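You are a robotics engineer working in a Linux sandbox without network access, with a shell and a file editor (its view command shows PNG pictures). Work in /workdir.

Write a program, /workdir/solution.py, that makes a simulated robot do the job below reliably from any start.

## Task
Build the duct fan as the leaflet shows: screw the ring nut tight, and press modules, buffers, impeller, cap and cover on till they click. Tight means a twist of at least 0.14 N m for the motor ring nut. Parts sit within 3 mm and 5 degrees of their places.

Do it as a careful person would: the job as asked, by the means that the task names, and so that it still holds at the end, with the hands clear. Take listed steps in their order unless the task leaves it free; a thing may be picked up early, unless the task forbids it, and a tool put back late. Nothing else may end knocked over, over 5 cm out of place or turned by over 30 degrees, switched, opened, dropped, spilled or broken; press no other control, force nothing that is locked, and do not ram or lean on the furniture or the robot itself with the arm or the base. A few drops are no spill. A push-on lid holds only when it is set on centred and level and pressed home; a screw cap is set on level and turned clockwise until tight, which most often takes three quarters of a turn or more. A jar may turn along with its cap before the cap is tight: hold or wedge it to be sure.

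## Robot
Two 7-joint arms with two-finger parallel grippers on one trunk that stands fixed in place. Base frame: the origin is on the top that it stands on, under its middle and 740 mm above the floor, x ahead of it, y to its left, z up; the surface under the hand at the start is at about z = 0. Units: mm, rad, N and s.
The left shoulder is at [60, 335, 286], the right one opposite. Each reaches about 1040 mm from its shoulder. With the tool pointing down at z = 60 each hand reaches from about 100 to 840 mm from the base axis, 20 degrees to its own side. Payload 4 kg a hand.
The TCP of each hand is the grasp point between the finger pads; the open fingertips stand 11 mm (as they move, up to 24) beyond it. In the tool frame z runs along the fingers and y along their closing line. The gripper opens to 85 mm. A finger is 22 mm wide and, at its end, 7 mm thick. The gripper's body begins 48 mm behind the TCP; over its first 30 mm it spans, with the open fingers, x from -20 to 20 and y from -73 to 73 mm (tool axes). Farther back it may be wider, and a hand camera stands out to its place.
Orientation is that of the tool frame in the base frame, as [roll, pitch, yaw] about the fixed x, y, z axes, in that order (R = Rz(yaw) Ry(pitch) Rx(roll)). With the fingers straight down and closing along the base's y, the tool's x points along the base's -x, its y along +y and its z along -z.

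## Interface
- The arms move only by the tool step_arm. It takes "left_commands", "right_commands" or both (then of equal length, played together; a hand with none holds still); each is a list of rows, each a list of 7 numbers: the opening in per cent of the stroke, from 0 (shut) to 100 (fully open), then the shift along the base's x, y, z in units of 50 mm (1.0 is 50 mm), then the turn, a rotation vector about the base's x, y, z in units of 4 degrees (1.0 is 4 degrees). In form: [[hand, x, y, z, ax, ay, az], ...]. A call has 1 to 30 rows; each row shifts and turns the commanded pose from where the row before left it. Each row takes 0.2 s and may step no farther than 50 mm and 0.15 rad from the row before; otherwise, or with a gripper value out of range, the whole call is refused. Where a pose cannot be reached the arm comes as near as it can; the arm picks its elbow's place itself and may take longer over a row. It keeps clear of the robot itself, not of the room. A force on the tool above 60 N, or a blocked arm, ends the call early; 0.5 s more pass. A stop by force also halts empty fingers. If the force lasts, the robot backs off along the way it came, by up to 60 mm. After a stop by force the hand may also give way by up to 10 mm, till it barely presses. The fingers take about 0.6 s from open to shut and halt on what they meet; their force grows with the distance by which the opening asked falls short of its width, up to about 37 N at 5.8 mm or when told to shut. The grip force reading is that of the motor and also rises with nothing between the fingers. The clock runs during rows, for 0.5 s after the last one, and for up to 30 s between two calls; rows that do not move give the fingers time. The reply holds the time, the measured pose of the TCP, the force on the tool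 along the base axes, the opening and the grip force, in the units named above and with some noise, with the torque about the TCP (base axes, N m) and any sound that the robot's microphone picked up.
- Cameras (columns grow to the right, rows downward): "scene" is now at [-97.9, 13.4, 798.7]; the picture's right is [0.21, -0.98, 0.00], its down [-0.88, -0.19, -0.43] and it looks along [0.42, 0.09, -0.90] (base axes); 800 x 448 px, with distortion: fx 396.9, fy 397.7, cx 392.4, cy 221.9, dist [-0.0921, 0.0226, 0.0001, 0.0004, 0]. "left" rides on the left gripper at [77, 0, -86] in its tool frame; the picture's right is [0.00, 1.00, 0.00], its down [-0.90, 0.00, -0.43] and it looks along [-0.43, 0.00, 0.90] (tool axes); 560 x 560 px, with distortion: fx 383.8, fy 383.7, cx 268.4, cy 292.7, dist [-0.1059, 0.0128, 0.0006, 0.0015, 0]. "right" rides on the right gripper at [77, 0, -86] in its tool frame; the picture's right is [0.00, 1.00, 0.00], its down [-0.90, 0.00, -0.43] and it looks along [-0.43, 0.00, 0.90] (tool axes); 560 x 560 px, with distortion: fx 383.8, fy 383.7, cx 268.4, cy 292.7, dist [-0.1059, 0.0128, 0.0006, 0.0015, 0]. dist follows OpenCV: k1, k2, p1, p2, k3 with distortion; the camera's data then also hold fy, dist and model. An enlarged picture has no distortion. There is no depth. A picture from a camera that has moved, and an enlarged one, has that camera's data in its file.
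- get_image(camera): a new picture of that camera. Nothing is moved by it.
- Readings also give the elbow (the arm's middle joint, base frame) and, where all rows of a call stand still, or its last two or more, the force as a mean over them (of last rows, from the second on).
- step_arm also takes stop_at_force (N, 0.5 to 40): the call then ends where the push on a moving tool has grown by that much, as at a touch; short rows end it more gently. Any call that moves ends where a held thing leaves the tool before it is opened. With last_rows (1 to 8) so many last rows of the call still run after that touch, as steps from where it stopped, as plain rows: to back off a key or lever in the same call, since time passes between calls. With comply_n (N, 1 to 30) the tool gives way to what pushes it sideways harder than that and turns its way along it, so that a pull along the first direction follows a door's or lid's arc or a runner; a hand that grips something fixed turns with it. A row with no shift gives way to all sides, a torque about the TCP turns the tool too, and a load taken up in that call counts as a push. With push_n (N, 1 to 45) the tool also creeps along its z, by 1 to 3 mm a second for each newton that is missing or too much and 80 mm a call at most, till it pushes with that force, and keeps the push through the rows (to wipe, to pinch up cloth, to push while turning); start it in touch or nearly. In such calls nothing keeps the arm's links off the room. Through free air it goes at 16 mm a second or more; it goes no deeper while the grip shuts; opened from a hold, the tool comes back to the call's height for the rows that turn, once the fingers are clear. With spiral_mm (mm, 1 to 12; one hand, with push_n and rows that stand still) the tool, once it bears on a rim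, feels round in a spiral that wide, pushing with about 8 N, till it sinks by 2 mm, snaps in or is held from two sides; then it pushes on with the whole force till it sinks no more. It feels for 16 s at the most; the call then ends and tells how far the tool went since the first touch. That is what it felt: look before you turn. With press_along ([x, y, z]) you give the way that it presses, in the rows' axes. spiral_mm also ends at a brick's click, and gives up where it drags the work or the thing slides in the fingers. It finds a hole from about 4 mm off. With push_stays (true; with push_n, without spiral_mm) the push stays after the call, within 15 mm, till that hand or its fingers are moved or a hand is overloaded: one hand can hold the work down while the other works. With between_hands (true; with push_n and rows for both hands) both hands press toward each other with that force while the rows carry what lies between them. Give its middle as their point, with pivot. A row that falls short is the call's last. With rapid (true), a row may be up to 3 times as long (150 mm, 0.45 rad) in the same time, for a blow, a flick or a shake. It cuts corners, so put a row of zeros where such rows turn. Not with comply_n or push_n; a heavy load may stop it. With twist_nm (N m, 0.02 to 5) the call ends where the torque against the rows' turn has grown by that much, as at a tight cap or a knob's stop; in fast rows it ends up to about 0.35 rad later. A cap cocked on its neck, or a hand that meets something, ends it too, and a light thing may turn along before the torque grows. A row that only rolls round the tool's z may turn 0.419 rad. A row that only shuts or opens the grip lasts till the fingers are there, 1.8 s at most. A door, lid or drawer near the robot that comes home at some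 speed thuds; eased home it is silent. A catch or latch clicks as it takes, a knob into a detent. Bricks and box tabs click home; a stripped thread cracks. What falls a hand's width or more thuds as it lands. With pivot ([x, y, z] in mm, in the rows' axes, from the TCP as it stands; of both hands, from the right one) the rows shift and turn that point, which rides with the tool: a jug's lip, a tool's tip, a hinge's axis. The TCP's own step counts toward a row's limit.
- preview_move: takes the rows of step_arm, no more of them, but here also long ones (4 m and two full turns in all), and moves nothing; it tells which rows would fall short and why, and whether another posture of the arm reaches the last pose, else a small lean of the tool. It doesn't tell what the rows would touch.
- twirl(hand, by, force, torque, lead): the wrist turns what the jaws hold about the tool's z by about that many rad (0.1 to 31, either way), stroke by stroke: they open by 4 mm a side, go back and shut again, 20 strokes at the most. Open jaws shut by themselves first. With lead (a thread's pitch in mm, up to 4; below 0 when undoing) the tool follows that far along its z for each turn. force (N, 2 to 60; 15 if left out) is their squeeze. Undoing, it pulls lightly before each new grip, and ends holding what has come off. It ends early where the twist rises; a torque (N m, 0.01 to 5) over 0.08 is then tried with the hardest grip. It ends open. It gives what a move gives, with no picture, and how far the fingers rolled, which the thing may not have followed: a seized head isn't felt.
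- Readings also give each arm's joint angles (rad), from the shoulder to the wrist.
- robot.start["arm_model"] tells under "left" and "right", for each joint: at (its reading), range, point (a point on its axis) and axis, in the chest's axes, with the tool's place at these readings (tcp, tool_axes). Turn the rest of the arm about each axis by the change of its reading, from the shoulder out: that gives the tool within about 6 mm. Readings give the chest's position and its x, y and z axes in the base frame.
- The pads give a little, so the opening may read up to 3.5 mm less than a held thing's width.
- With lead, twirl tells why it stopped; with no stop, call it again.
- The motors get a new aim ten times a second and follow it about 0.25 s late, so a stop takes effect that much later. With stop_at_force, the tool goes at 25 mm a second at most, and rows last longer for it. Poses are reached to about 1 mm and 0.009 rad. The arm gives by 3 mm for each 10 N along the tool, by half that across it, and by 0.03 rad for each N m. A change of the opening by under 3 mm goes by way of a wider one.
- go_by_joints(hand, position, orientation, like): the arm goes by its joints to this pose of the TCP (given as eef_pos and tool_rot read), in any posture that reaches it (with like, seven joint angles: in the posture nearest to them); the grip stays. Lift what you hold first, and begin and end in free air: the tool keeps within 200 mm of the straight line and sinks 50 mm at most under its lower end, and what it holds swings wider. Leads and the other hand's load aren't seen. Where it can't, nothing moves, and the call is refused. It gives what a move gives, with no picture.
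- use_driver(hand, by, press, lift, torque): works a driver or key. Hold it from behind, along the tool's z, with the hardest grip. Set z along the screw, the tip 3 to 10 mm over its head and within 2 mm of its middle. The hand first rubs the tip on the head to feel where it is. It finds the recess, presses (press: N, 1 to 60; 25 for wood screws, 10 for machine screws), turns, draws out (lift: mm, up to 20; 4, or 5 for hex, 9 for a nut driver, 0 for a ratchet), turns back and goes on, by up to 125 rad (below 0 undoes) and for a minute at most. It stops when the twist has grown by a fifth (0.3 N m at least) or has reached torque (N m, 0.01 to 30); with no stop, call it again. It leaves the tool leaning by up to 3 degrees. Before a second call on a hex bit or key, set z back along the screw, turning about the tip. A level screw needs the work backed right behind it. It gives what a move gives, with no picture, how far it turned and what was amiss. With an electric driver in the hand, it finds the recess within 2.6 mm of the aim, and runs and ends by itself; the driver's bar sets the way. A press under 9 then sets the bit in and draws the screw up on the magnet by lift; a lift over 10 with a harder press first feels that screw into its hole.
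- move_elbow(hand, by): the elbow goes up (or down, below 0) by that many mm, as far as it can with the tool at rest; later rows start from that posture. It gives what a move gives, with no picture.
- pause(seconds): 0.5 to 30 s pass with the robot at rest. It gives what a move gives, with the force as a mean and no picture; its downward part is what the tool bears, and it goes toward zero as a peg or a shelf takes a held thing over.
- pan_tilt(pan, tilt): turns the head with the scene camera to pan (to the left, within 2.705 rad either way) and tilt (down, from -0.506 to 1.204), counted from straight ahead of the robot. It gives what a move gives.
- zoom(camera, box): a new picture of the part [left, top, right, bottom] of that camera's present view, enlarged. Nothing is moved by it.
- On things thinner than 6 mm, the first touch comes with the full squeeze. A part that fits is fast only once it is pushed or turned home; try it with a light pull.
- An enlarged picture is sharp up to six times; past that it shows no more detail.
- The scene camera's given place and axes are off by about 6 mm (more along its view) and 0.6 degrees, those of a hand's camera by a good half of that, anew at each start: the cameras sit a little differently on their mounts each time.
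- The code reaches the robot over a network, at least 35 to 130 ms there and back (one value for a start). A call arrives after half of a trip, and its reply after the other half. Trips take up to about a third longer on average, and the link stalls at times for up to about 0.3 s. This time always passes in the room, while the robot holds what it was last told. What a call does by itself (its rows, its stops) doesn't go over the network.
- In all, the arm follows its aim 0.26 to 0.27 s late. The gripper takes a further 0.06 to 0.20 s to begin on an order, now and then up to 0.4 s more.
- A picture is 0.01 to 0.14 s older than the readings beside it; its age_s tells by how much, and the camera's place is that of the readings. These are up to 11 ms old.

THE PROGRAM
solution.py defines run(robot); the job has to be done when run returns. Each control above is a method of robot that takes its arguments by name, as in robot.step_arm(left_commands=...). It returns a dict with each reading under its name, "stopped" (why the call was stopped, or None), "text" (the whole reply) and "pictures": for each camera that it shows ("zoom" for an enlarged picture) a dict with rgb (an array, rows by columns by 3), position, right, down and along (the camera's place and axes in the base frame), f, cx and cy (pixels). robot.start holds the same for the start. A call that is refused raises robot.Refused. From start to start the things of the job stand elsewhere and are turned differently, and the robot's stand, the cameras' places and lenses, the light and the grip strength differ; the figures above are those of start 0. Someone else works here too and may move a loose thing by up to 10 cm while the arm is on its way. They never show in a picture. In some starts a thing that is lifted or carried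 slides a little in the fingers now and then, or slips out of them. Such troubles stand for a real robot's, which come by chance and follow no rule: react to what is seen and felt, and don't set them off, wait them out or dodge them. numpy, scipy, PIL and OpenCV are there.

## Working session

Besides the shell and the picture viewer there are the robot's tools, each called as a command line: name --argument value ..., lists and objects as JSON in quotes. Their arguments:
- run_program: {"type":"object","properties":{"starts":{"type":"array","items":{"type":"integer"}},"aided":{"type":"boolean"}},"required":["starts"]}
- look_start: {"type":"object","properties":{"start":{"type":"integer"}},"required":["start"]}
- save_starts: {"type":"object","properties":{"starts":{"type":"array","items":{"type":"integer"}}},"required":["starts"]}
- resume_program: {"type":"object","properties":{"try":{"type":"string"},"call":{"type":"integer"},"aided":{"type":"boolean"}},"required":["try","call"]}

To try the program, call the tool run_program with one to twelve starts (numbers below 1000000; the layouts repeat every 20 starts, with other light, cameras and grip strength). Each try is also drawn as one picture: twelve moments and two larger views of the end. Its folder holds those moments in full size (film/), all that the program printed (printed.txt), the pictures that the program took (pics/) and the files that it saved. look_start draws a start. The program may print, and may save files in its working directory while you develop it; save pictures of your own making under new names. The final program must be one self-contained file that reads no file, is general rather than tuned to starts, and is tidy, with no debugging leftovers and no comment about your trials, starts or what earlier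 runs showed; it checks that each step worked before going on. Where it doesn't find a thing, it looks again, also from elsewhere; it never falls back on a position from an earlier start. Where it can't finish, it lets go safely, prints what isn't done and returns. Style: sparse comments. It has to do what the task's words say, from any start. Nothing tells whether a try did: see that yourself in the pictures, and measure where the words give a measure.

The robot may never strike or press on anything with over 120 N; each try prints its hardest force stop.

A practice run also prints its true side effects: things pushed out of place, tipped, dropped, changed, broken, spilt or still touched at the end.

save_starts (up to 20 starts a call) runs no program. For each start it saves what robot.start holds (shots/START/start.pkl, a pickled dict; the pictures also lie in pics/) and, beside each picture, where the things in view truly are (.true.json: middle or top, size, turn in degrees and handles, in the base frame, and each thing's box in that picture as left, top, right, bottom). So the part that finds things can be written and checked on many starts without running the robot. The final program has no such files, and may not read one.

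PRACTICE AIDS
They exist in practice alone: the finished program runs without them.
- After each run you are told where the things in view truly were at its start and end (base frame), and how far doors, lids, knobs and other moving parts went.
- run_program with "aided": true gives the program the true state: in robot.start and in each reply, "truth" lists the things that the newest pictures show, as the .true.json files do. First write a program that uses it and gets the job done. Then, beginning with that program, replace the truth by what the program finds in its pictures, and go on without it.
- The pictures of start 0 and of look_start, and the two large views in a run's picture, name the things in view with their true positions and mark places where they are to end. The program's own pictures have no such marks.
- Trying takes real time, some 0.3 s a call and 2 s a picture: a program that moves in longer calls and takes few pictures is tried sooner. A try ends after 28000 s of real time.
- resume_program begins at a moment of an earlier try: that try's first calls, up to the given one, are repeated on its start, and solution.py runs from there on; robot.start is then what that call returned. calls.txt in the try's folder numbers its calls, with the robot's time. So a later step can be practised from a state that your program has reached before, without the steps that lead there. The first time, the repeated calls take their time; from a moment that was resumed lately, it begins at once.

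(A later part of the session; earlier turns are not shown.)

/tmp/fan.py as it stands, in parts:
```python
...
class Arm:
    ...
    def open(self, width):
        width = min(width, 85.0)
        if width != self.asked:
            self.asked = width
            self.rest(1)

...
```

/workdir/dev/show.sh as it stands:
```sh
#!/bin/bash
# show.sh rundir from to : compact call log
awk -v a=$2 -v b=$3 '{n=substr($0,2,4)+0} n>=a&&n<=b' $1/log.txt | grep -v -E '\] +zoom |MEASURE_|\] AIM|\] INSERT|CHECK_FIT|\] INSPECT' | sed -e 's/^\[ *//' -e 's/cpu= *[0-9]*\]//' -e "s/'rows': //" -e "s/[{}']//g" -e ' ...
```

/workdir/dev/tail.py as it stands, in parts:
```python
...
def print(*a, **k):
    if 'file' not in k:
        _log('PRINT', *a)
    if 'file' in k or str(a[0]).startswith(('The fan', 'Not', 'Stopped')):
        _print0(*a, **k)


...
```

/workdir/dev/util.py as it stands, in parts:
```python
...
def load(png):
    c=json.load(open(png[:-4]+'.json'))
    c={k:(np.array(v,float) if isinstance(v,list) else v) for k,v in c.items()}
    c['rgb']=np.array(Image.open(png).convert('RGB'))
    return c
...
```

run_program --starts '[64,69,71,55]' --aided true

```text
start 64: the program ran to its end; ended at 341 s after 174 calls; force stops 0; side effects: vent motor on the floor; picture: runs/032_start64/film.png
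truly, at the start (base frame, mm): fan motor middle [244.0, -267.0, 49.0], turned -28.0 degrees; air guide ring middle [374.0, 260.0, 28.0], turned 1.0 degrees; motor ring nut middle [395.0, -275.0, 16.0], turned -106.0 degrees; timer module middle [118.0, -5.0, 12.0], turned 69.0 degrees; humidity module middle [123.0, -120.0, 12.0], turned -121.0 degrees; terminal block middle [452.0, 105.0, 21.0], turned -67.0 degrees; rubber buffer middle [495.0, -260.0, 17.0], turned -94.0 degrees; rubber buffer middle [340.0, -198.0, 17.0], turned 62.0 degrees; rubber buffer middle [527.0, -316.0, 17.0], turned -23.0 degrees; rubber buffer middle [491.0, -370.0, 17.0], turned 130.0 degrees; fan impeller middle [406.0, -92.0, 21.0], turned 55.0 degrees; shaft cap middle [521.0, -30.0, 17.0], turned 130.0 degrees; fan grille cover middle [308.0, 473.0, 45.0], turned -134.0 degrees; duct fan leaflet middle [674.0, 68.0, 133.0], turned -91.0 degrees; fan housing middle [325.0, 75.0, 44.0], turned -90.0 degrees; duct fan work board middle [375.0, 75.0, 34.0], turned -90.0 degrees
truly, at the end (base frame, mm): air guide ring middle [374.0, 260.0, 28.0], turned 1.0 degrees; motor ring nut middle [395.0, -275.0, 16.0], turned -106.0 degrees; timer module middle [118.0, -5.0, 12.0], turned 69.0 degrees; humidity module middle [123.0, -120.0, 12.0], turned -121.0 degrees; terminal block middle [452.0, 105.0, 21.0], turned -67.0 degrees; rubber buffer middle [495.0, -260.0, 17.0], turned -94.0 degrees; rubber buffer middle [340.0, -198.0, 17.0], turned 61.0 degrees; rubber buffer middle [527.0, -316.0, 17.0], turned -23.0 degrees; rubber buffer middle [491.0, -370.0, 17.0], turned 130.0 degrees; fan impeller middle [406.0, -92.0, 21.0], turned 55.0 degrees; shaft cap middle [521.0, -30.0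, 17.0], turned 130.0 degrees; fan grille cover middle [308.0, 473.0, 45.0], turned -134.0 degrees
Stopped: the motor is not found.
Not fitted: motor, ring nut, terminal block, humidity module, timer module, rubber buffer, impeller, shaft cap, air guide ring, cover
calls 174 pics 12 cpu 102

start 69: the program ran to its end; ended at 295 s after 149 calls; force stops 0; side effects: none; picture: runs/032_start69/film.png
truly, at the start (base frame, mm): fan motor middle [277.0, -421.0, 49.0], turned -71.0 degrees; air guide ring middle [490.0, 268.0, 28.0], turned 127.0 degrees; motor ring nut middle [460.0, -421.0, 16.0], turned -169.0 degrees; timer module middle [388.0, -98.0, 21.0], turned 54.0 degrees; humidity module middle [450.0, -275.0, 21.0], turned -143.0 degrees; terminal block middle [205.0, -173.0, 21.0], turned -9.0 degrees; rubber buffer middle [325.0, -233.0, 17.0], turned -44.0 degrees; rubber buffer middle [570.0, -271.0, 8.0], turned 134.0 degrees; rubber buffer middle [450.0, -35.0, 17.0], turned 165.0 degrees; rubber buffer middle [454.0, -77.0, 17.0], turned -74.0 degrees; fan impeller middle [251.0, -301.0, 21.0], turned 179.0 degrees; shaft cap middle [517.0, -28.0, 17.0], turned -109.0 degrees; fan grille cover middle [278.0, 316.0, 45.0], turned 76.0 degrees; fan housing middle [325.0, 25.0, 44.0], turned -90.0 degrees; duct fan leaflet middle [679.0, 23.0, 133.0], turned -90.0 degrees; duct fan work board middle [375.0, 25.0, 34.0], turned -90.0 degrees
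truly, at the end (base frame, mm): fan motor middle [164.0, 30.0, 21.0], turned -102.0 degrees; air guide ring middle [490.0, 268.0, 28.0], turned 128.0 degrees; motor ring nut middle [460.0, -421.0, 16.0], turned -169.0 degrees; timer module middle [388.0, -98.0, 21.0], turned 54.0 degrees; humidity module middle [450.0, -275.0, 21.0], turned -143.0 degrees; terminal block middle [205.0, -173.0, 21.0], turned -9.0 degrees; rubber buffer middle [325.0, -233.0, 17.0], turned -44.0 degrees; rubber buffer middle [570.0, -271.0, 8.0], turned 134.0 degrees; rubber buffer middle [450.0, -35.0, 17.0], turned 165.0 degrees; rubber buffer middle [454.0, -77.0, 17.0], turned -74.0 degrees; fan impeller middle [251.0, -301.0, 21.0], turned 179.0 degrees; shaft cap middle [517.0, -28.0, 17.0], turned -109.0 degrees; fan grille cover middle [278.0, 316.0, 45.0], turned 77.0 degrees
Stopped: the motor is not found.
Not fitted: motor, ring nut, terminal block, humidity module, timer module, rubber buffer, impeller, shaft cap, air guide ring, cover
calls 149 pics 9 cpu 83

start 71: the program ran to its end; ended at 992 s after 356 calls; force stops 0; side effects: none; picture: runs/032_start71/film.png
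truly, at the start (base frame, mm): fan motor middle [501.0, 65.0, 49.0], turned -46.0 degrees; air guide ring middle [472.0, 206.0, 28.0], turned 29.0 degrees; motor ring nut middle [147.0, 90.0, 7.0], turned -165.0 degrees; timer module middle [125.0, -203.0, 12.0], turned 147.0 degrees; humidity module middle [539.0, -142.0, 21.0], turned 38.0 degrees; terminal block middle [347.0, -411.0, 21.0], turned -3.0 degrees; rubber buffer middle [364.0, -132.0, 17.0], turned -142.0 degrees; rubber buffer middle [253.0, -422.0, 17.0], turned 103.0 degrees; rubber buffer middle [481.0, -78.0, 17.0], turned -79.0 degrees; rubber buffer middle [183.0, -360.0, 8.0], turned 41.0 degrees; fan impeller middle [222.0, -139.0, 21.0], turned -63.0 degrees; shaft cap middle [433.0, 308.0, 17.0], turned -54.0 degrees; fan grille cover middle [261.0, 399.0, 45.0], turned -118.0 degrees; fan housing middle [325.0, 25.0, 44.0], turned -90.0 degrees; duct fan work board middle [375.0, 25.0, 34.0], turned -90.0 degrees; duct fan leaflet middle [677.0, 35.0, 133.0], turned -91.0 degrees
truly, at the end (base frame, mm): fan motor middle [325.0, 25.0, 72.0], turned -16.0 degrees; air guide ring middle [472.0, 206.0, 28.0], turned 29.0 degrees; motor ring nut middle [325.0, 25.0, 72.0], turned 56.0 degrees; timer module middle [125.0, -203.0, 12.0], turned 147.0 degrees; humidity module middle [539.0, -142.0, 21.0], turned 38.0 degrees; terminal block middle [392.0, 26.0, 80.0], turned 90.0 degrees; rubber buffer middle [364.0, -132.0, 17.0], turned -142.0 degrees; rubber buffer middle [253.0, -422.0, 17.0], turned 103.0 degrees; rubber buffer middle [461.0, -245.0, 17.0], turned -70.0 degrees; rubber buffer middle [183.0, -360.0, 8.0], turned 41.0 degrees; fan impeller middle [222.0, -139.0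, 21.0], turned -63.0 degrees; shaft cap middle [433.0, 308.0, 17.0], turned -54.0 degrees; fan grille cover middle [261.0, 399.0, 45.0], turned -118.0 degrees
Stopped: the humidity module could not be fitted.
Not fitted: humidity module, timer module, rubber buffer, impeller, shaft cap, air guide ring, cover
calls 356 pics 50 cpu 337

start 55: the program ran to its end; ended at 1441 s after 738 calls; force stops 0; side effects: none; picture: runs/032_start55/film.png
truly, at the start (base frame, mm): fan motor middle [68.0, -79.0, 40.0], turned 172.0 degrees; air guide ring middle [440.0, 145.0, 28.0], turned -174.0 degrees; motor ring nut middle [249.0, -255.0, 16.0], turned 10.0 degrees; timer module middle [266.0, -378.0, 21.0], turned 167.0 degrees; humidity module middle [322.0, -512.0, 21.0], turned -21.0 degrees; terminal block middle [539.0, -493.0, 12.0], turned -24.0 degrees; rubber buffer middle [404.0, -532.0, 17.0], turned 36.0 degrees; rubber buffer middle [212.0, -361.0, 17.0], turned -21.0 degrees; rubber buffer middle [312.0, -350.0, 17.0], turned 129.0 degrees; fan impeller middle [424.0, -340.0, 21.0], turned -131.0 degrees; shaft cap middle [488.0, -121.0, 17.0], turned 124.0 degrees; fan grille cover middle [157.0, 154.0, 45.0], turned 67.0 degrees; duct fan leaflet middle [627.0, -161.0, 133.0], turned -91.0 degrees; fan housing middle [275.0, -125.0, 44.0], turned -90.0 degrees; duct fan work board middle [325.0, -125.0, 34.0], turned -90.0 degrees
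truly, at the end (base frame, mm): air guide ring middle [110.0, -243.0, 50.0], turned 69.0 degrees; motor ring nut middle [275.0, -125.0, 72.0], turned -108.0 degrees; timer module middle [274.0, -58.0, 80.0], turned 90.0 degrees; humidity module middle [275.0, -192.0, 80.0], turned 90.0 degrees; terminal block middle [342.0, -124.0, 80.0], turned 90.0 degrees; rubber buffer middle [209.0, -191.0, 76.0], turned 130.0 degrees; rubber buffer middle [208.0, -59.0, 76.0], turned 55.0 degrees; rubber buffer middle [341.0, -190.0, 76.0], turned -171.0 degrees; rubber buffer middle [340.0, -58.0, 76.0], turned 158.0 degrees; fan impeller middle [275.0, -125.0, 92.0], turned -55.0 degrees; shaft cap middle [275.0, -125.0, 112.0], turned 124.0 degrees; fan grille cover middle [157.0, 154.0, 45.0], turned 67.0 degrees
Stopped: the air guide ring is not found.
Not fitted: air guide ring, cover
calls 738 pics 111 cpu 192
```

```bash
cd /workdir; for s in 64 69; do echo == $s; grep -E 'PRINT|= inspected|on housing|SURVEY|loose motor|Error' runs/032_start$s/log.txt | cut -c1-200; done; echo == 71;  grep -E 'PRINT|= inspected|on housing|SURVEY|TAKE|best_grasp|Error' runs/032_start71/log.txt | cut -c1-200 | head -50
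```

```text
== 64
[  42 t= 106.3 cpu=   21] SURVEY ['motor', 'ring nut', 'terminal block', 'humidity module', 'timer module', 'rubber buffer', 'impeller', 'shaft cap', 'air guide ring', 'cover']
[  51 t= 111.2 cpu=   26]   loose motor mid [ 241.96 -263.46   48.25] lean 0.0 err [-2.04  3.54 -0.75] true tilt 0
[  57 t= 123.4 cpu=   27] = inspected True right motor sup 0.64 ev 151 d001_inspect_motor mid [ 243.69 -267.33   48.25] lean 0.0 err [-0.31 -0.33 -0.75] true tilt 0
[  69 t= 153.9 cpu=   33] PRINT dropping motor [-51.62  26.67 102.  ]
[  71 t= 157.0 cpu=   33] PRINT Trying again: dropped on purpose.
[  83 t= 179.7 cpu=   40] = inspected False left motor sup 0.00 ev -1 d004_inspect_motor mid [272.82 101.59 103.28] lean 0.1 err [1204.82    0.59  821.28] true tilt 90
[  83 t= 179.7 cpu=   40] SURVEY ['motor']
[  96 t= 200.7 cpu=   50] = on housing d005_top False
[  99 t= 207.6 cpu=   56]   loose motor mid [416.57 139.25  31.11] lean 94.9 err [1348.57   38.25  749.11] true tilt 90
[ 112 t= 235.3 cpu=   62] = inspected False left motor sup 0.04 ev -3 d006_inspect_motor mid [416.57 139.25  31.11] lean 94.9 err [1348.57   38.25  749.11] true tilt 90
[ 112 t= 235.3 cpu=   62] SURVEY ['motor']
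[ 125 t= 256.7 cpu=   72] = on housing d007_top mid [421.18 134.3   90.01] lean 90.3 err [1353.18   33.3   808.01] true tilt 90
[ 125 t= 256.7 cpu=   73]   loose motor mid [421.18 134.3   90.01] lean 90.3 err [1353.18   33.3   808.01] true tilt 90
[ 131 t= 267.3 cpu=   75] = inspected False left motor sup 0.08 ev -27 d008_inspect_motor mid [421.18 134.3   90.01] lean 90.3 err [1353.18   33.3   808.01] true tilt 90
[ 131 t= 267.3 cpu=   75] SURVEY ['motor']
[ 143 t= 284.5 cpu=   84] = on housing d009_top mid [421.11 134.26  90.05] lean 91.6 err [1353.11   33.26  808.05] true tilt 90
[ 143 t= 284.5 cpu=   84]   loose motor mid [421.11 134.26  90.05] lean 91.6 err [1353.11   33.26  808.05] true tilt 90
[ 149 t= 294.8 cpu=   87] = inspected False left motor sup 0.11 ev -8 d010_inspect_motor mid [421.11 134.26  90.05] lean 91.6 err [1353.11   33.26  808.05] true tilt 90
[ 149 t= 294.8 cpu=   87] SURVEY ['motor']
[ 161 t= 312.1 cpu=   96] = on housing d011_top mid [412.69 153.    90.08] lean 92.6 err [1344.69   52.    808.08] true tilt 90
[ 161 t= 312.1 cpu=   97]   loose motor mid [412.69 153.    90.08] lean 92.6 err [1344.69   52.    808.08] true tilt 90
[ 173 t= 333.1 cpu=  102] = inspected False left motor sup 0.15 ev -14 d012_inspect_motor mid [412.69 153.    90.08] lean 92.6 err [1344.69   52.    808.08] true tilt 90
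[ 173 t= 333.1 cpu=  102] PRINT Stopped: the motor is not found.
[ 174 t= 341.1 cpu=  102] PRINT Not fitted: motor, ring nut, terminal block, humidity module, timer module, rubber buffer, impeller, shaft cap, air guide ring, cover
== 69
[  45 t= 108.7 cpu=   22] SURVEY ['motor', 'ring nut', 'terminal block', 'humidity module', 'timer module', 'rubber buffer', 'impeller', 'shaft cap', 'air guide ring', 'cover']
[  57 t= 123.6 cpu=   27]   loose motor mid [ 272.47 -420.36   48.26] lean 0.0 err [-4.53  0.64 -0.74] true tilt 0
[  64 t= 134.5 cpu=   27] = inspected True right motor sup 0.70 ev 184 d001_inspect_motor mid [ 277.18 -421.3    48.25] lean 0.0 err [ 0.18 -0.3  -0.75] true tilt 0
[  74 t= 157.9 cpu=   34] PRINT dropping motor [-92.23   5.76 102.  ]
[  76 t= 161.0 cpu=   34] PRINT Trying again: dropped on purpose.
[  82 t= 167.0 cpu=   36] = inspected False right motor sup 0.15 ev -14 d004_inspect_motor mid [232.68  30.04  48.34] lean 0.2 err [68.68  0.04 27.34] true tilt 109
[  82 t= 167.0 cpu=   36] SURVEY ['motor']
[  94 t= 188.0 cpu=   48] = on housing d005_top mid [422.39  83.72  90.03] lean 90.8 err [258.39  53.72  69.03] true tilt 109
[  94 t= 188.0 cpu=   48]   loose motor mid [422.39  83.72  90.03] lean 90.8 err [258.39  53.72  69.03] true tilt 109
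[ 100 t= 197.9 cpu=   50] = inspected False left motor sup 0.15 ev -30 d006_inspect_motor mid [422.39  83.72  90.03] lean 90.8 err [258.39  53.72  69.03] true tilt 109
[ 100 t= 197.9 cpu=   50] SURVEY ['motor']
[ 109 t= 203.7 cpu=   59]   loose motor mid [160.75  31.54  21.99] lean 101.9 err [-3.25  1.54  0.99] true tilt 109
[ 116 t= 226.1 cpu=   61] = inspected False right motor sup 0.19 ev -27 d007_inspect_motor mid [160.75  31.54  21.99] lean 101.9 err [-3.25  1.54  0.99] true tilt 109
[ 116 t= 226.1 cpu=   61] SURVEY ['motor']
[ 125 t= 234.8 cpu=   70]   loose motor mid [161.06  31.58  21.93] lean 103.2 err [-2.94  1.58  0.93] true tilt 109
[ 132 t= 257.1 cpu=   72] = inspected False right motor sup 0.21 ev -32 d008_inspect_motor mid [161.06  31.58  21.93] lean 103.2 err [-2.94  1.58  0.93] true tilt 109
[ 132 t= 257.1 cpu=   72] SURVEY ['motor']
[ 141 t= 267.2 cpu=   81]   loose motor mid [161.08  31.54  21.95] lean 102.8 err [-2.92  1.54  0.95] true tilt 109
[ 148 t= 288.8 cpu=   83] = inspected False right motor sup 0.20 ev -32 d009_inspect_motor mid [161.08  31.54  21.95] lean 102.8 err [-2.92  1.54  0.95] true tilt 109
[ 148 t= 288.8 cpu=   83] PRINT Stopped: the motor is not found.
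[ 149 t= 295.3 cpu=   83] PRINT Not fitted: motor, ring nut, terminal block, humidity module, timer module, rubber buffer, impeller, shaft cap, air guide ring, cover
== 71
[  42 t= 104.3 cpu=   21] SURVEY ['motor', 'ring nut', 'terminal block', 'humidity module', 'timer module', 'rubber buffer', 'impeller', 'shaft cap', 'air guide ring', 'cover']
[  57 t= 124.3 cpu=   26] = inspected True left motor sup 0.69 ev 166 d001_inspect_motor mid [500.78  64.48  48.25] lean 0.0 err [-0.22 -0.52 -0.75] true tilt 0
[  57 t= 124.3 cpu=   32] best_grasp 5.9 s
[  59 t= 134.3 cpu=   32] TAKE motor left cost 0.5 width 6 opening 22 tool lean 0 held lean 0 [ 0.   -0.   75.16]
[  61 t= 136.2 cpu=   32] PRINT Trying again: the motor is no longer where it was.
[  68 t= 143.7 cpu=   34] = inspected False left motor sup 0.01 ev -75 d003_inspect_motor mid [500.78  64.48  48.25] lean 0.0 err [34.78 88.48 -0.75] true tilt 0
[  68 t= 143.7 cpu=   34] SURVEY ['motor']
[  83 t= 162.3 cpu=   39] = inspected True right motor sup 0.69 ev 166 d004_inspect_motor mid [465.12 -23.51  48.25] lean 0.0 err [-0.88  0.49 -0.75] true tilt 0
[  83 t= 162.3 cpu=   45] best_grasp 5.9 s
[  85 t= 172.0 cpu=   45] TAKE motor right cost 0.5 width 6 opening 22 tool lean 0 held lean 0 [ 0.   -0.   75.16]
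[ 111 t= 219.2 cpu=   48] = inspected True right ring nut sup 0.64 ev 147 d011_inspect_ring_nut mid [146.55  89.8    6.6 ] lean 0.0 err [-0.45 -0.2  -0.4 ] true tilt 0
[ 111 t= 219.2 cpu=   50] best_grasp 1.5 s
[ 113 t= 224.0 cpu=   50] TAKE ring nut right cost 0.3 width 54.5 opening 70.5 tool lean 0 held lean 0 [ 0.    0.   24.43]
[ 140 t= 364.2 cpu=   54] = inspected True right terminal block sup 0.76 ev 161 d018_inspect_terminal_block mid [ 345.96 -411.35   20.4 ] lean 0.0 err [-1.04 -0.35 -0.6 ] true tilt 0
[ 140 t= 364.2 cpu=   55] best_grasp 1.1 s
[ 142 t= 371.0 cpu=   55] TAKE terminal block right cost 3.4 width 18 opening 34 tool lean 0 held lean 0 [ 0.    0.   34.05]
[ 150 t= 386.2 cpu=   55] PRINT dropping terminal block [-72.33  32.59  67.  ]
[ 152 t= 389.3 cpu=   55] PRINT Trying again: dropped on purpose.
[ 165 t= 413.5 cpu=   65] = inspected True left terminal block sup 0.56 ev 142 d021_inspect_terminal_block mid [267.85  61.35  80.22] lean 79.0 err [-0.15 -0.65  0.22] true tilt 76
[ 165 t= 413.5 cpu=   66] best_grasp 0.8 s
[ 169 t= 431.2 cpu=   66] TAKE terminal block right cost 10.7 width 40 opening 56 tool lean 34 held lean 45 [-4.78 -0.   32.06]
[ 190 t= 473.5 cpu=   68] = inspected True right terminal block sup 0.77 ev 169 d024_inspect_terminal_block mid [ 579.   -456.06   11.4 ] lean 0.0 err [-1.   -0.06 -0.6 ] true tilt 0
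[ 190 t= 473.5 cpu=   69] best_grasp 0.8 s
[ 192 t= 478.4 cpu=   69] TAKE terminal block right cost 0.8 width 18 opening 34 tool lean 0 held lean 0 [ 0.   -0.   34.05]
[ 217 t= 519.4 cpu=   72] = inspected True right humidity module sup 0.79 ev 184 d031_inspect_humidity_module mid [ 538.51 -142.15   20.35] lean 0.0 err [-0.49 -0.15 -0.65] true tilt 0
[ 217 t= 519.4 cpu=   77] best_grasp 5.4 s
[ 223 t= 535.2 cpu=   78] = inspected True right rubber buffer sup 0.77 ev 126 d032_inspect_rubber_buffer mid [480.18 -78.09  16.9 ] lean 0.0 err [-0.82 -0.09 -0.1 ] true tilt 0
[ 223 t= 535.2 cpu=   80] best_grasp 2.0 s
[ 225 t= 541.0 cpu=   80] TAKE rubber buffer right cost 0.4 width 18 opening 34 tool lean 0 held lean 0 [ 0.   -0.   31.05]
[ 243 t= 578.3 cpu=   82] = inspected True right humidity module sup 0.81 ev 192 d035_inspect_humidity_module mid [ 538.31 -142.04   20.35] lean 0.0 err [-0.69 -0.04 -0.65] true tilt 0
[ 243 t= 578.3 cpu=   88] best_grasp 5.3 s
[ 246 t= 589.2 cpu=   92] best_grasp 4.5 s
[ 246 t= 589.2 cpu=   97] best_grasp 4.8 s
[ 246 t= 589.2 cpu=  101] best_grasp 4.1 s
[ 246 t= 589.2 cpu=  106] best_grasp 5.0 s
[ 246 t= 589.2 cpu=  112] best_grasp 5.2 s
[ 252 t= 624.8 cpu=  113] = inspected True right rubber buffer sup 0.76 ev 122 d036_inspect_rubber_buffer mid [ 459.17 -184.88   16.9 ] lean 0.0 err [-0.83  0.12 -0.1 ] true tilt 0
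[ 252 t= 624.8 cpu=  115] best_grasp 2.2 s
[ 254 t= 630.6 cpu=  115] TAKE rubber buffer right cost 0.2 width 18 opening 34 tool lean 0 held lean 0 [ 0.   -0.   31.05]
[ 272 t= 667.5 cpu=  117] = inspected True right humidity module sup 0.80 ev 190 d039_inspect_humidity_module mid [ 538.43 -141.98   20.35] lean 0.0 err [-0.57  0.02 -0.65] true tilt 0
[ 272 t= 667.5 cpu=  122] best_grasp 4.9 s
[ 274 t= 676.9 cpu=  127] best_grasp 5.0 s
[ 274 t= 676.9 cpu=  133] best_grasp 5.2 s
[ 274 t= 676.9 cpu=  137] best_grasp 4.3 s
[ 274 t= 676.9 cpu=  143] best_grasp 5.6 s
[ 274 t= 676.9 cpu=  147] best_grasp 4.5 s
[ 274 t= 676.9 cpu=  147] PRINT Trying again: there is no way to take hold of the humidity module.
[ 280 t= 714.5 cpu=  148] = inspected True right humidity module sup 0.83 ev 194 d040_inspect_humidity_module mid [ 538.38 -142.06   20.35] lean 0.0 err [-0.62 -0.06 -0.65] true tilt 0
[ 280 t= 714.5 cpu=  153] best_grasp 4.6 s
[ 282 t= 723.5 cpu=  158] best_grasp 4.8 s
```

```bash
cd /workdir && echo == 55;  grep -E 'PRINT|= inspected|on housing|SURVEY|loose air|Error' runs/032_start55/log.txt | cut -c1-190
```

```text
== 55
[  42 t=  99.8 cpu=   21] SURVEY ['motor', 'ring nut', 'terminal block', 'humidity module', 'timer module', 'rubber buffer', 'impeller', 'shaft cap', 'air guide ring', 'cover']
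[  54 t= 118.6 cpu=   30]   loose air guide ring mid [439.79 145.44  27.57] lean 0.1 err [-0.21  0.44 -0.43] true tilt 0
[  63 t= 134.4 cpu=   30] = inspected True left motor sup 0.74 ev 194 d001_inspect_motor mid [ 67.33 -78.54  39.25] lean 0.0 err [-0.67  0.46 -0.75] true tilt 0
[  83 t= 176.3 cpu=   38] = inspected True left motor sup 0.70 ev 172 d004_inspect_motor mid [460.3  295.11  48.25] lean 0.0 err [-0.7   0.11 -0.75] true tilt 0
[  93 t= 197.9 cpu=   44] PRINT dropping motor [-72.18 -38.07 102.  ]
[  95 t= 200.9 cpu=   44] PRINT Trying again: dropped on purpose.
[ 107 t= 218.8 cpu=   51] = inspected True left motor sup 0.69 ev 344 d007_inspect_motor mid [ 215.95 -162.65  109.77] lean 7.6 err [-0.05  0.35 -0.23] true tilt 8
[ 134 t= 274.4 cpu=   59] = inspected True right ring nut sup 0.63 ev 148 d014_inspect_ring_nut mid [ 249.23 -255.51   15.6 ] lean 0.0 err [ 0.23 -0.51 -0.4 ] true tilt 0
[ 165 t= 431.7 cpu=   64] = inspected True right terminal block sup 0.66 ev 129 d021_inspect_terminal_block mid [ 539.3  -493.97   11.4 ] lean 0.0 err [ 0.3  -0.97 -0.6 ] true tilt 0
[ 176 t= 453.5 cpu=   66] PRINT dropping terminal block [65.31 53.44 67.  ]
[ 178 t= 456.5 cpu=   66] PRINT Trying again: dropped on purpose.
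[ 184 t= 462.1 cpu=   69] = inspected True right terminal block sup 0.65 ev 124 d024_inspect_terminal_block mid [338.16 -83.14  84.92] lean 15.1 err [ 0.16 -0.14  0.92] true tilt 15
[ 212 t= 505.5 cpu=   73] = inspected True right humidity module sup 0.82 ev 207 d031_inspect_humidity_module mid [ 322.09 -512.31   20.35] lean 0.0 err [ 0.09 -0.31 -0.65] true tilt 0
[ 239 t= 550.0 cpu=   77] = inspected True right timer module sup 0.74 ev 134 d038_inspect_timer_module mid [ 265.94 -378.42   20.35] lean 0.0 err [-0.06 -0.42 -0.65] true tilt 0
[ 262 t= 598.5 cpu=   80] = inspected True left timer module sup 0.82 ev 149 d041_inspect_timer_module mid [550.12 264.61  11.35] lean 0.0 err [ 0.12 -0.39 -0.65] true tilt 0
[ 289 t= 644.2 cpu=   84] = inspected True right rubber buffer sup 0.59 ev 64 d048_inspect_rubber_buffer mid [ 311.75 -350.47   16.9 ] lean 0.0 err [-0.25 -0.47 -0.1 ] true tilt 0
[ 315 t= 689.5 cpu=   91] = inspected False right rubber buffer sup 0.01 ev -78 d055_inspect_rubber_buffer mid [ 313.57 -347.74   16.9 ] lean 0.0 err [101.57  13.26  -0.1 ] true tilt 0
[ 315 t= 689.5 cpu=   91] SURVEY ['rubber buffer']
[ 328 t= 702.1 cpu=   95] = on housing d056_top False
[ 331 t= 707.9 cpu=   95]   loose air guide ring mid [439.76 145.51  27.57] lean 0.1 err [-0.24  0.51 -0.43] true tilt 0
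[ 337 t= 715.2 cpu=   96] = inspected True right rubber buffer sup 0.85 ev 151 d057_inspect_rubber_buffer mid [ 155.1  -517.22   16.9 ] lean 0.0 err [ 0.1  -0.22 -0.1 ] true tilt 0
[ 357 t= 752.0 cpu=  100] = inspected True right rubber buffer sup 0.69 ev 105 d060_inspect_rubber_buffer mid [ 281.91 -666.05    7.9 ] lean 0.0 err [-0.09 -1.05 -0.1 ] true tilt 0
[ 383 t= 795.3 cpu=  105] = inspected True right rubber buffer sup 0.78 ev 130 d067_inspect_rubber_buffer mid [ 212.15 -361.13   16.9 ] lean 0.0 err [ 0.15 -0.13 -0.1 ] true tilt 0
[ 394 t= 818.9 cpu=  108] PRINT dropping rubber buffer [-67.39  30.25  67.  ]
[ 396 t= 821.8 cpu=  108] PRINT Trying again: dropped on purpose.
[ 402 t= 828.9 cpu=  108] = inspected True left rubber buffer sup 0.70 ev 74 d070_inspect_rubber_buffer mid [207.16 -95.57  75.97] lean 0.0 err [ 0.16  0.43 -0.03] true tilt 0
[ 429 t= 872.9 cpu=  116] = inspected True right rubber buffer sup 0.80 ev 133 d077_inspect_rubber_buffer mid [ 404.36 -532.43   16.9 ] lean 0.0 err [ 0.36 -0.43 -0.1 ] true tilt 0
[ 450 t= 918.8 cpu=  120] = inspected True left rubber buffer sup 0.73 ev 114 d080_inspect_rubber_buffer mid [310.87  54.67  16.9 ] lean 0.0 err [-0.13 -0.33 -0.1 ] true tilt 0
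[ 478 t= 969.2 cpu=  125] = inspected True right impeller sup 0.62 ev 129 d087_inspect_impeller mid [ 424.51 -340.43   21.05] lean 0.0 err [ 0.51 -0.43  0.05] true tilt 0
[ 506 t=1014.8 cpu=  130] = inspected True right shaft cap sup 0.64 ev 110 d094_inspect_shaft_cap mid [ 488.6  -121.33   16.  ] lean 0.0 err [ 0.6  -0.33 -1.  ] true tilt 0
[ 542 t=1076.5 cpu=  135] = inspected True left air guide ring sup 0.70 ev 344 d101_inspect_air_guide_ring mid [439.55 145.15  27.5 ] lean 0.0 err [-0.45  0.15 -0.5 ] true tilt 0
[ 552 t=1094.0 cpu=  137] PRINT dropping air guide ring [-45.71 -39.21  67.  ]
[ 554 t=1097.0 cpu=  137] PRINT Trying again: dropped on purpose.
[ 561 t=1109.4 cpu=  138] = inspected False right air guide ring sup 0.12 ev -48 d104_inspect_air_guide_ring mid [ 227.76 -163.68   91.13] lean 0.1 err [118.76  78.32  41.13] true tilt 90
[ 561 t=1109.4 cpu=  138] SURVEY ['air guide ring']
[ 573 t=1123.4 cpu=  143] = on housing d105_top False
[ 611 t=1211.0 cpu=  156] SURVEY ['air guide ring']
[ 623 t=1223.7 cpu=  159] = on housing d106_top False
[ 646 t=1272.1 cpu=  166]   loose air guide ring mid [ -56.68 -220.36   28.6 ] lean 12.0 err [-166.68   22.64  -21.4 ] true tilt 90
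[ 653 t=1284.5 cpu=  167] = inspected False left air guide ring sup 0.02 ev -121 d107_inspect_air_guide_ring mid [ -56.68 -220.36   28.6 ] lean 12.0 err [-166.68   22.64  -21.4 ] true tilt 9
[ 653 t=1284.5 cpu=  167] SURVEY ['air guide ring']
[ 665 t=1298.0 cpu=  171] = on housing d108_top False
[ 688 t=1345.0 cpu=  178]   loose air guide ring mid [  76.12 -235.64   29.66] lean 13.5 err [-33.88   7.36 -20.34] true tilt 90
[ 695 t=1359.7 cpu=  179] = inspected False left air guide ring sup 0.02 ev -118 d109_inspect_air_guide_ring mid [  76.12 -235.64   29.66] lean 13.5 err [-33.88   7.36 -20.34] true tilt 90
[ 695 t=1359.7 cpu=  179] SURVEY ['air guide ring']
[ 707 t=1374.0 cpu=  183] = on housing d110_top False
[ 730 t=1421.7 cpu=  191]   loose air guide ring mid [  76.59 -235.49   29.86] lean 13.6 err [-33.41   7.51 -20.14] true tilt 90
[ 737 t=1436.4 cpu=  192] = inspected False left air guide ring sup 0.02 ev -120 d111_inspect_air_guide_ring mid [  76.59 -235.49   29.86] lean 13.6 err [-33.41   7.51 -20.14] true tilt 90
[ 737 t=1436.4 cpu=  192] PRINT Stopped: the air guide ring is not found.
[ 738 t=1441.5 cpu=  192] PRINT Not fitted: air guide ring, cover
```

```bash
cd /workdir && dev/show.sh runs/032_start71 240 256 260 | cut -c1-300; grep -m3 REFUSED runs/032_start71/log.txt | cut -c1-500
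```

```text
241 t= 577.2 go_by_joints right [ 469. -142. 125.] -> pos [ 468.6 -142.4 124.3] F [0. 0.1 1.1] Tz 0.0 open 25.2 q3/7 0.024 -1.459 
242 t= 578.3 pause seconds: 0.5
243 t= 578.3 = inspected True right humidity module sup 0.81 ev 192 d035_inspect_humidity_module mid [ 538.31 -142.04 20.35] lean 0.0 err [-0.69 -0.04 -0.65] tt 0
243 t= 578.3 best_grasp 5.3 s
244 t= 585.2 right 2 open 25 d [ 0. 0. 14.36] r [ 0. 0. -0.] -> pos [ 468.6 -142.1 139.3] F [-0.5 0.1 -0.6] Tz 0.0 open 25.2 q3/7 0.026 -1.459 
245 t= 588.0 go_by_joints right [ 370. -404. 390.] -> pos [ 369.6 -404.3 390.3] F [-0.5 -0.2 1.1] Tz 0.04 open 25.2 q3/7 0.07 -1.031 
246 t= 589.2 left 1 open 40 d [0. 0. 0.] -> pos [356.7 455.7 390.4] F [-1.2 -0.4 -0.9] Tz -0.01 open 40.2 q3/7 0.133 0.028 
246 t= 589.2 best_grasp 4.5 s
246 t= 589.2 best_grasp 4.8 s
246 t= 589.2 best_grasp 4.1 s
246 t= 589.2 best_grasp 5.0 s
246 t= 589.2 best_grasp 5.2 s
247 t= 616.7 go_by_joints right [ 450. -154. 129.] -> pos [ 450.1 -153.6 128.7] F [0.5 0.6 0.3] Tz -0.01 open 25.2 q3/7 0.014 -1.682 
248 t= 617.8 pause seconds: 0.5
250 t= 623.7 go_by_joints right [ 467. -183. 134.] -> pos [ 467.9 -182.6 133.7] F [ 0.1 -0.3 -0.7] Tz 0.0 open 25.2 q3/7 -0.012 -0.038 
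251 t= 624.8 pause seconds: 0.5
252 t= 624.8 = inspected True right rubber buffer sup 0.76 ev 122 d036_inspect_rubber_buffer mid [ 459.17 -184.88 16.9 ] lean 0.0 err [-0.83 0.12 -0.1 ] tt 0
252 t= 624.8 best_grasp 2.2 s
253 t= 628.4 right 1 open 34 d [0. 0. 0.] -> pos [ 467.9 -182.7 133.6] F [-0.1 0.6 -0.3] Tz 0.0 open 34.2 q3/7 -0.012 -0.038 
254 t= 630.6 go_by_joints right [ 459. -185. 138.] -> pos [ 458.7 -184.7 137.9] F [0.2 0.1 0.4] Tz 0.0 open 33.8 q3/7 0.005 -0.337 
254 t= 630.6 TAKE rubber buffer right cost 0.2 width 18 opening 34 tool lean 0 held lean 0 [ 0. -0. 31.05]
255 t= 634.7 right stop_at_force: 5, 17 open 34 d [ 0. 0. -67.93] r [ 0. -0. 0.] -> pos [ 459.5 -185.1 70.3] F [ 0. 0.2 -0.3] Tz 0.03 open 33.8 q3/7 0.005 -0.332 
```

View /workdir/runs/032_start71/film.png

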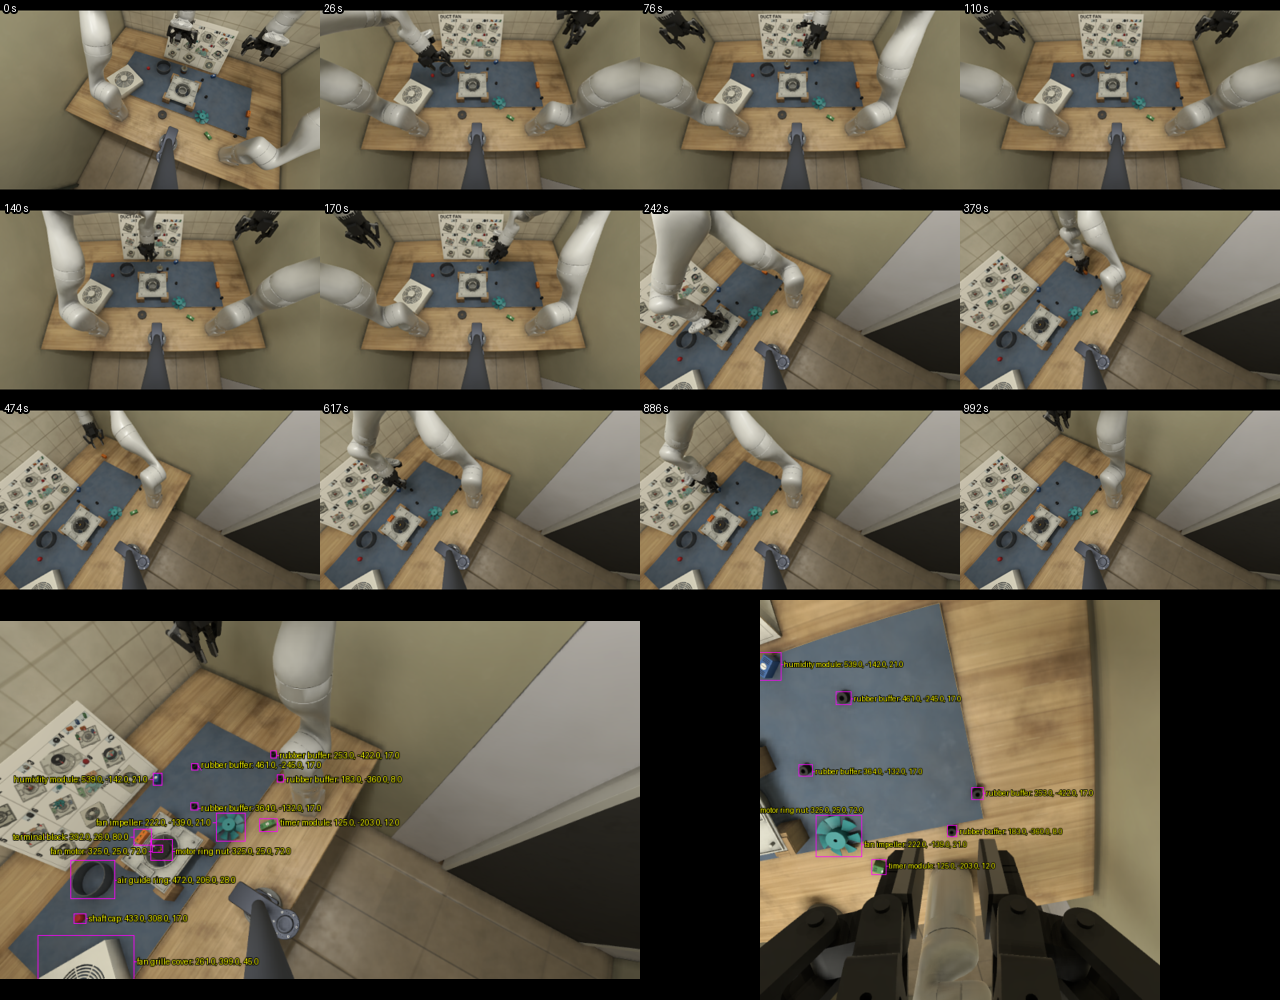

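```bash
cd /workdir && export OMP_NUM_THREADS=1 && cat > /tmp/t6.py <<'EOF'
import json,glob,numpy as np
for n in list(range(20))+[60,61,62]:
    t=json.load(open(glob.glob(f'/workdir/shots/{n}/pics/*scene.true.json')[0])); T=t if isinstance(t,list) else t['things']
    h=[t for t in T if t['name']=='fan housing'][0]['centre']
    L=[t for t in T if 'leaflet' in t['name']]
    far=max([(t['centre'][0]-h[0],t['name']) for t in T if 'centre' in t and 'leaflet' not in t['name'] and abs(t['centre'][1]-h[1])<300])
    if L:
        L=L[0]
        if n==0: print(L)
        print(n,np.round(np.subtract(L['centre'],[h[0],h[1],0])),L.get('size'),L.get('yaw'),L.get('tilt'),far)
EOF
python3 /tmp/t6.py; grep -n LEAFLET src/*.py | cut -c1-170
```

```text
{'name': 'duct fan leaflet', 'centre': [670.0, 125.0, 133.0], 'size': [420.0, 193.0, 265.0], 'yaw': -90.0, 'tilt': 0, 'foot_top_z': [0.0, 265.0], 'box': [326, -22, 521, 129]}
0 [345.   0. 133.] [420.0, 193.0, 265.0] -90.0 0 (173.0, 'air guide ring')
1 [355.  27. 133.] [420.0, 193.0, 265.0] -91.0 0 (196.0, 'fan motor')
2 [345.   0. 133.] [420.0, 193.0, 265.0] -90.0 0 (150.0, 'air guide ring')
3 [353.  14. 133.] [420.0, 193.0, 265.0] -91.0 0 (175.0, 'shaft cap')
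4 [349.  -7. 133.] [420.0, 193.0, 265.0] -91.0 0 (196.0, 'shaft cap')
5 [345.   0. 133.] [420.0, 193.0, 265.0] -90.0 0 (154.0, 'shaft cap')
6 [357.  17. 133.] [420.0, 193.0, 265.0] -90.0 0 (178.0, 'shaft cap')
7 [350. -15. 133.] [420.0, 193.0, 265.0] -91.0 0 (202.0, 'humidity module')
8 [351.  -2. 133.] [420.0, 193.0, 265.0] -91.0 0 (165.0, 'air guide ring')
9 [354.  -2. 133.] [420.0, 193.0, 265.0] -90.0 0 (245.0, 'rubber buffer')
10 [356.  28. 133.] [420.0, 193.0, 265.0] -90.0 0 (244.0, 'fan impeller')
11 [352.  10. 133.] [420.0, 193.0, 265.0] -91.0 0 (214.0, 'humidity module')
12 [346.  12. 133.] [420.0, 193.0, 265.0] -91.0 0 (168.0, 'shaft cap')
13 [348. -21. 133.] [420.0, 193.0, 265.0] -91.0 0 (151.0, 'rubber buffer')
14 [350.  -9. 133.] [420.0, 193.0, 265.0] -88.0 0 (175.0, 'timer module')
15 [352. -36. 133.] [420.0, 193.0, 265.0] -91.0 0 (213.0, 'shaft cap')
16 [345.   0. 133.] [420.0, 193.0, 265.0] -90.0 0 (181.0, 'fan motor')
17 [345.   0. 133.] [420.0, 193.0, 265.0] -90.0 0 (193.0, 'fan motor')
18 [345.   0. 133.] [420.0, 193.0, 265.0] -90.0 0 (204.0, 'fan motor')
19 [350.   9. 133.] [420.0, 193.0, 265.0] -91.0 0 (210.0, 'terminal block')
60 [345.   0. 133.] [420.0, 193.0, 265.0] -90.0 0 (173.0, 'air guide ring')
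61 [355.  27. 133.] [420.0, 193.0, 265.0] -91.0 0 (196.0, 'fan motor')
62 [345.   0. 133.] [420.0, 193.0, 265.0] -90.0 0 (150.0, 'air guide ring')
src/b_models.py:95:LEAFLET = Shape(*(Solid((115 - 0.35 * z, 250), 0, z + 68, at=(350 + 0.35 * z, 0)) for z in range(0, 270, 68)))
src/e_world.py:48:        return [(columns, np.eye(4)), (POLE, self.pan), (WALLS, self.bench), (LEAFLET, self.bench)]
src/e_world.py:129:        return self.scenery() + [(LEAFLET, self.bench)] + self.arms[0].body() + self.arms[1].body()
src/e_world.py:174:        solid = [(LEAFLET, self.bench), *self.scenery(), self.arms[0].body()[0], self.arms[1].body()[0]]
```

```bash
cd /workdir && export OMP_NUM_THREADS=1 && cat dev/mont.py | head -30; cat dev/lib.py | head -60; ls runs/032_start69/*.jpg
```

```text
import sys,glob
from PIL import Image,ImageDraw
def mont(files,out,cols=4,size=480):
    ims=[Image.open(f).convert('RGB') for f in files]
    w=size;h=int(size*max(i.height/i.width for i in ims))
    W=Image.new('RGB',(cols*w,((len(ims)+cols-1)//cols)*h))
    for k,(i,f) in enumerate(zip(ims,files)):
        i=i.resize((w,int(w*i.height/i.width)),Image.LANCZOS)
        ImageDraw.Draw(i).text((3,3),f.split('/')[-1],fill=(255,255,0))
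        W.paste(i,((k%cols)*w,(k//cols)*h))
    W.save(out)
if __name__=='__main__':
    mont(sys.argv[4:],sys.argv[1],int(sys.argv[2]),int(sys.argv[3]))
import sys,glob,pickle,time,json,os
import numpy as np, cv2
from PIL import Image
np.set_printoptions(precision=2,suppress=True,linewidth=170)
src=''.join(open(f).read() for f in sorted(glob.glob('/workdir/src/[a-z]_*.py')))
open('/tmp/fan.py','w').write(src) if not os.path.exists('/tmp/fan.py') or open('/tmp/fan.py').read()!=src else 0
sys.path.insert(0,'/tmp')
import fan
from fan import *
def rgb(p): return cv2.imdecode(p['rgb'],1)
def unpack(p,corr=np.eye(4),width=85.):
    v=View(rgb(p),p['nominal']@corr,p['f'],p['centre'])
    if p.get('tool') is not None: v.screens=[(fingers(width),p['tool'])]
    return v
def sheet(ims,cols,size=280,out='/workdir/pics/m1.png',labels=None):
    h=int(round(size*ims[0].shape[0]/ims[0].shape[1]))
    ims=[cv2.resize(i if i.ndim==3 else np.dstack([i]*3),(size,h),interpolation=cv2.INTER_AREA) for i in ims]
    for i,l in zip(ims,labels or []): cv2.putText(i,str(l),(2,12),0,0.42,(255,255,0),1,cv2.LINE_AA)
    while len(ims)%cols: ims.append(ims[0]*0)
    Image.fromarray(np.vstack([np.hstack(ims[i:i+cols]) for i in range(0,len(ims),cols)])).save(out)
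def data(n): return pickle.load(open(sorted(glob.glob(f'/workdir/runs/*_start{n}/data.pkl'))[-1],'rb'))
KINDS={k.name:k for k in ORDER}

def draw(v):
    im=v.rgb.copy()
    for p,w in zip(*getattr(v,'dbg',([],[]))[:2]): cv2.circle(im,(int(p[0]*16),int(p[1]*16)),32,(255-int(255*w),int(255*w),0),-1,cv2.LINE_AA,4)
    return im
def housing_of(d): return frame((*[t for t in d['truth'] if t['name']=='fan housing'][0]['centre'][:2],0))
def kept(run): return pickle.load(open(glob.glob(f'/workdir/runs/{run}*/kept.pkl')[0],'rb'))
def kview(k):
    v=View(cv2.imdecode(k['rgb'],1),k['pose'],k['f'],k['centre'])
    v.screens=[(Shape(*[Solid(*s) for s in ss]),p) for ss,p in k['screens']]
    return v
def kind_of(name): return next(k for k in ORDER if name.endswith(k.name.replace(' ','_')))
def over(v,shape,pose):
    fit(shape,pose,[v],[0.7],np.full(6,1e-5)); return draw(v)
runs/032_start69/d001_inspect_motor.jpg
runs/032_start69/d002_take_motor.jpg
runs/032_start69/d003_load_motor.jpg
runs/032_start69/d004_inspect_motor.jpg
runs/032_start69/d005_top.jpg
runs/032_start69/d006_inspect_motor.jpg
runs/032_start69/d007_inspect_motor.jpg
runs/032_start69/d008_inspect_motor.jpg
runs/032_start69/d009_inspect_motor.jpg
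```

```bash
cd /workdir && python3 dev/mont.py pics/m1.png 2 640 runs/032_start69/d007_inspect_motor.jpg runs/032_start69/d005_top.jpg runs/032_start55/d056_top.jpg runs/032_start69/d004_inspect_motor.jpg
```

```text
(no output)
```

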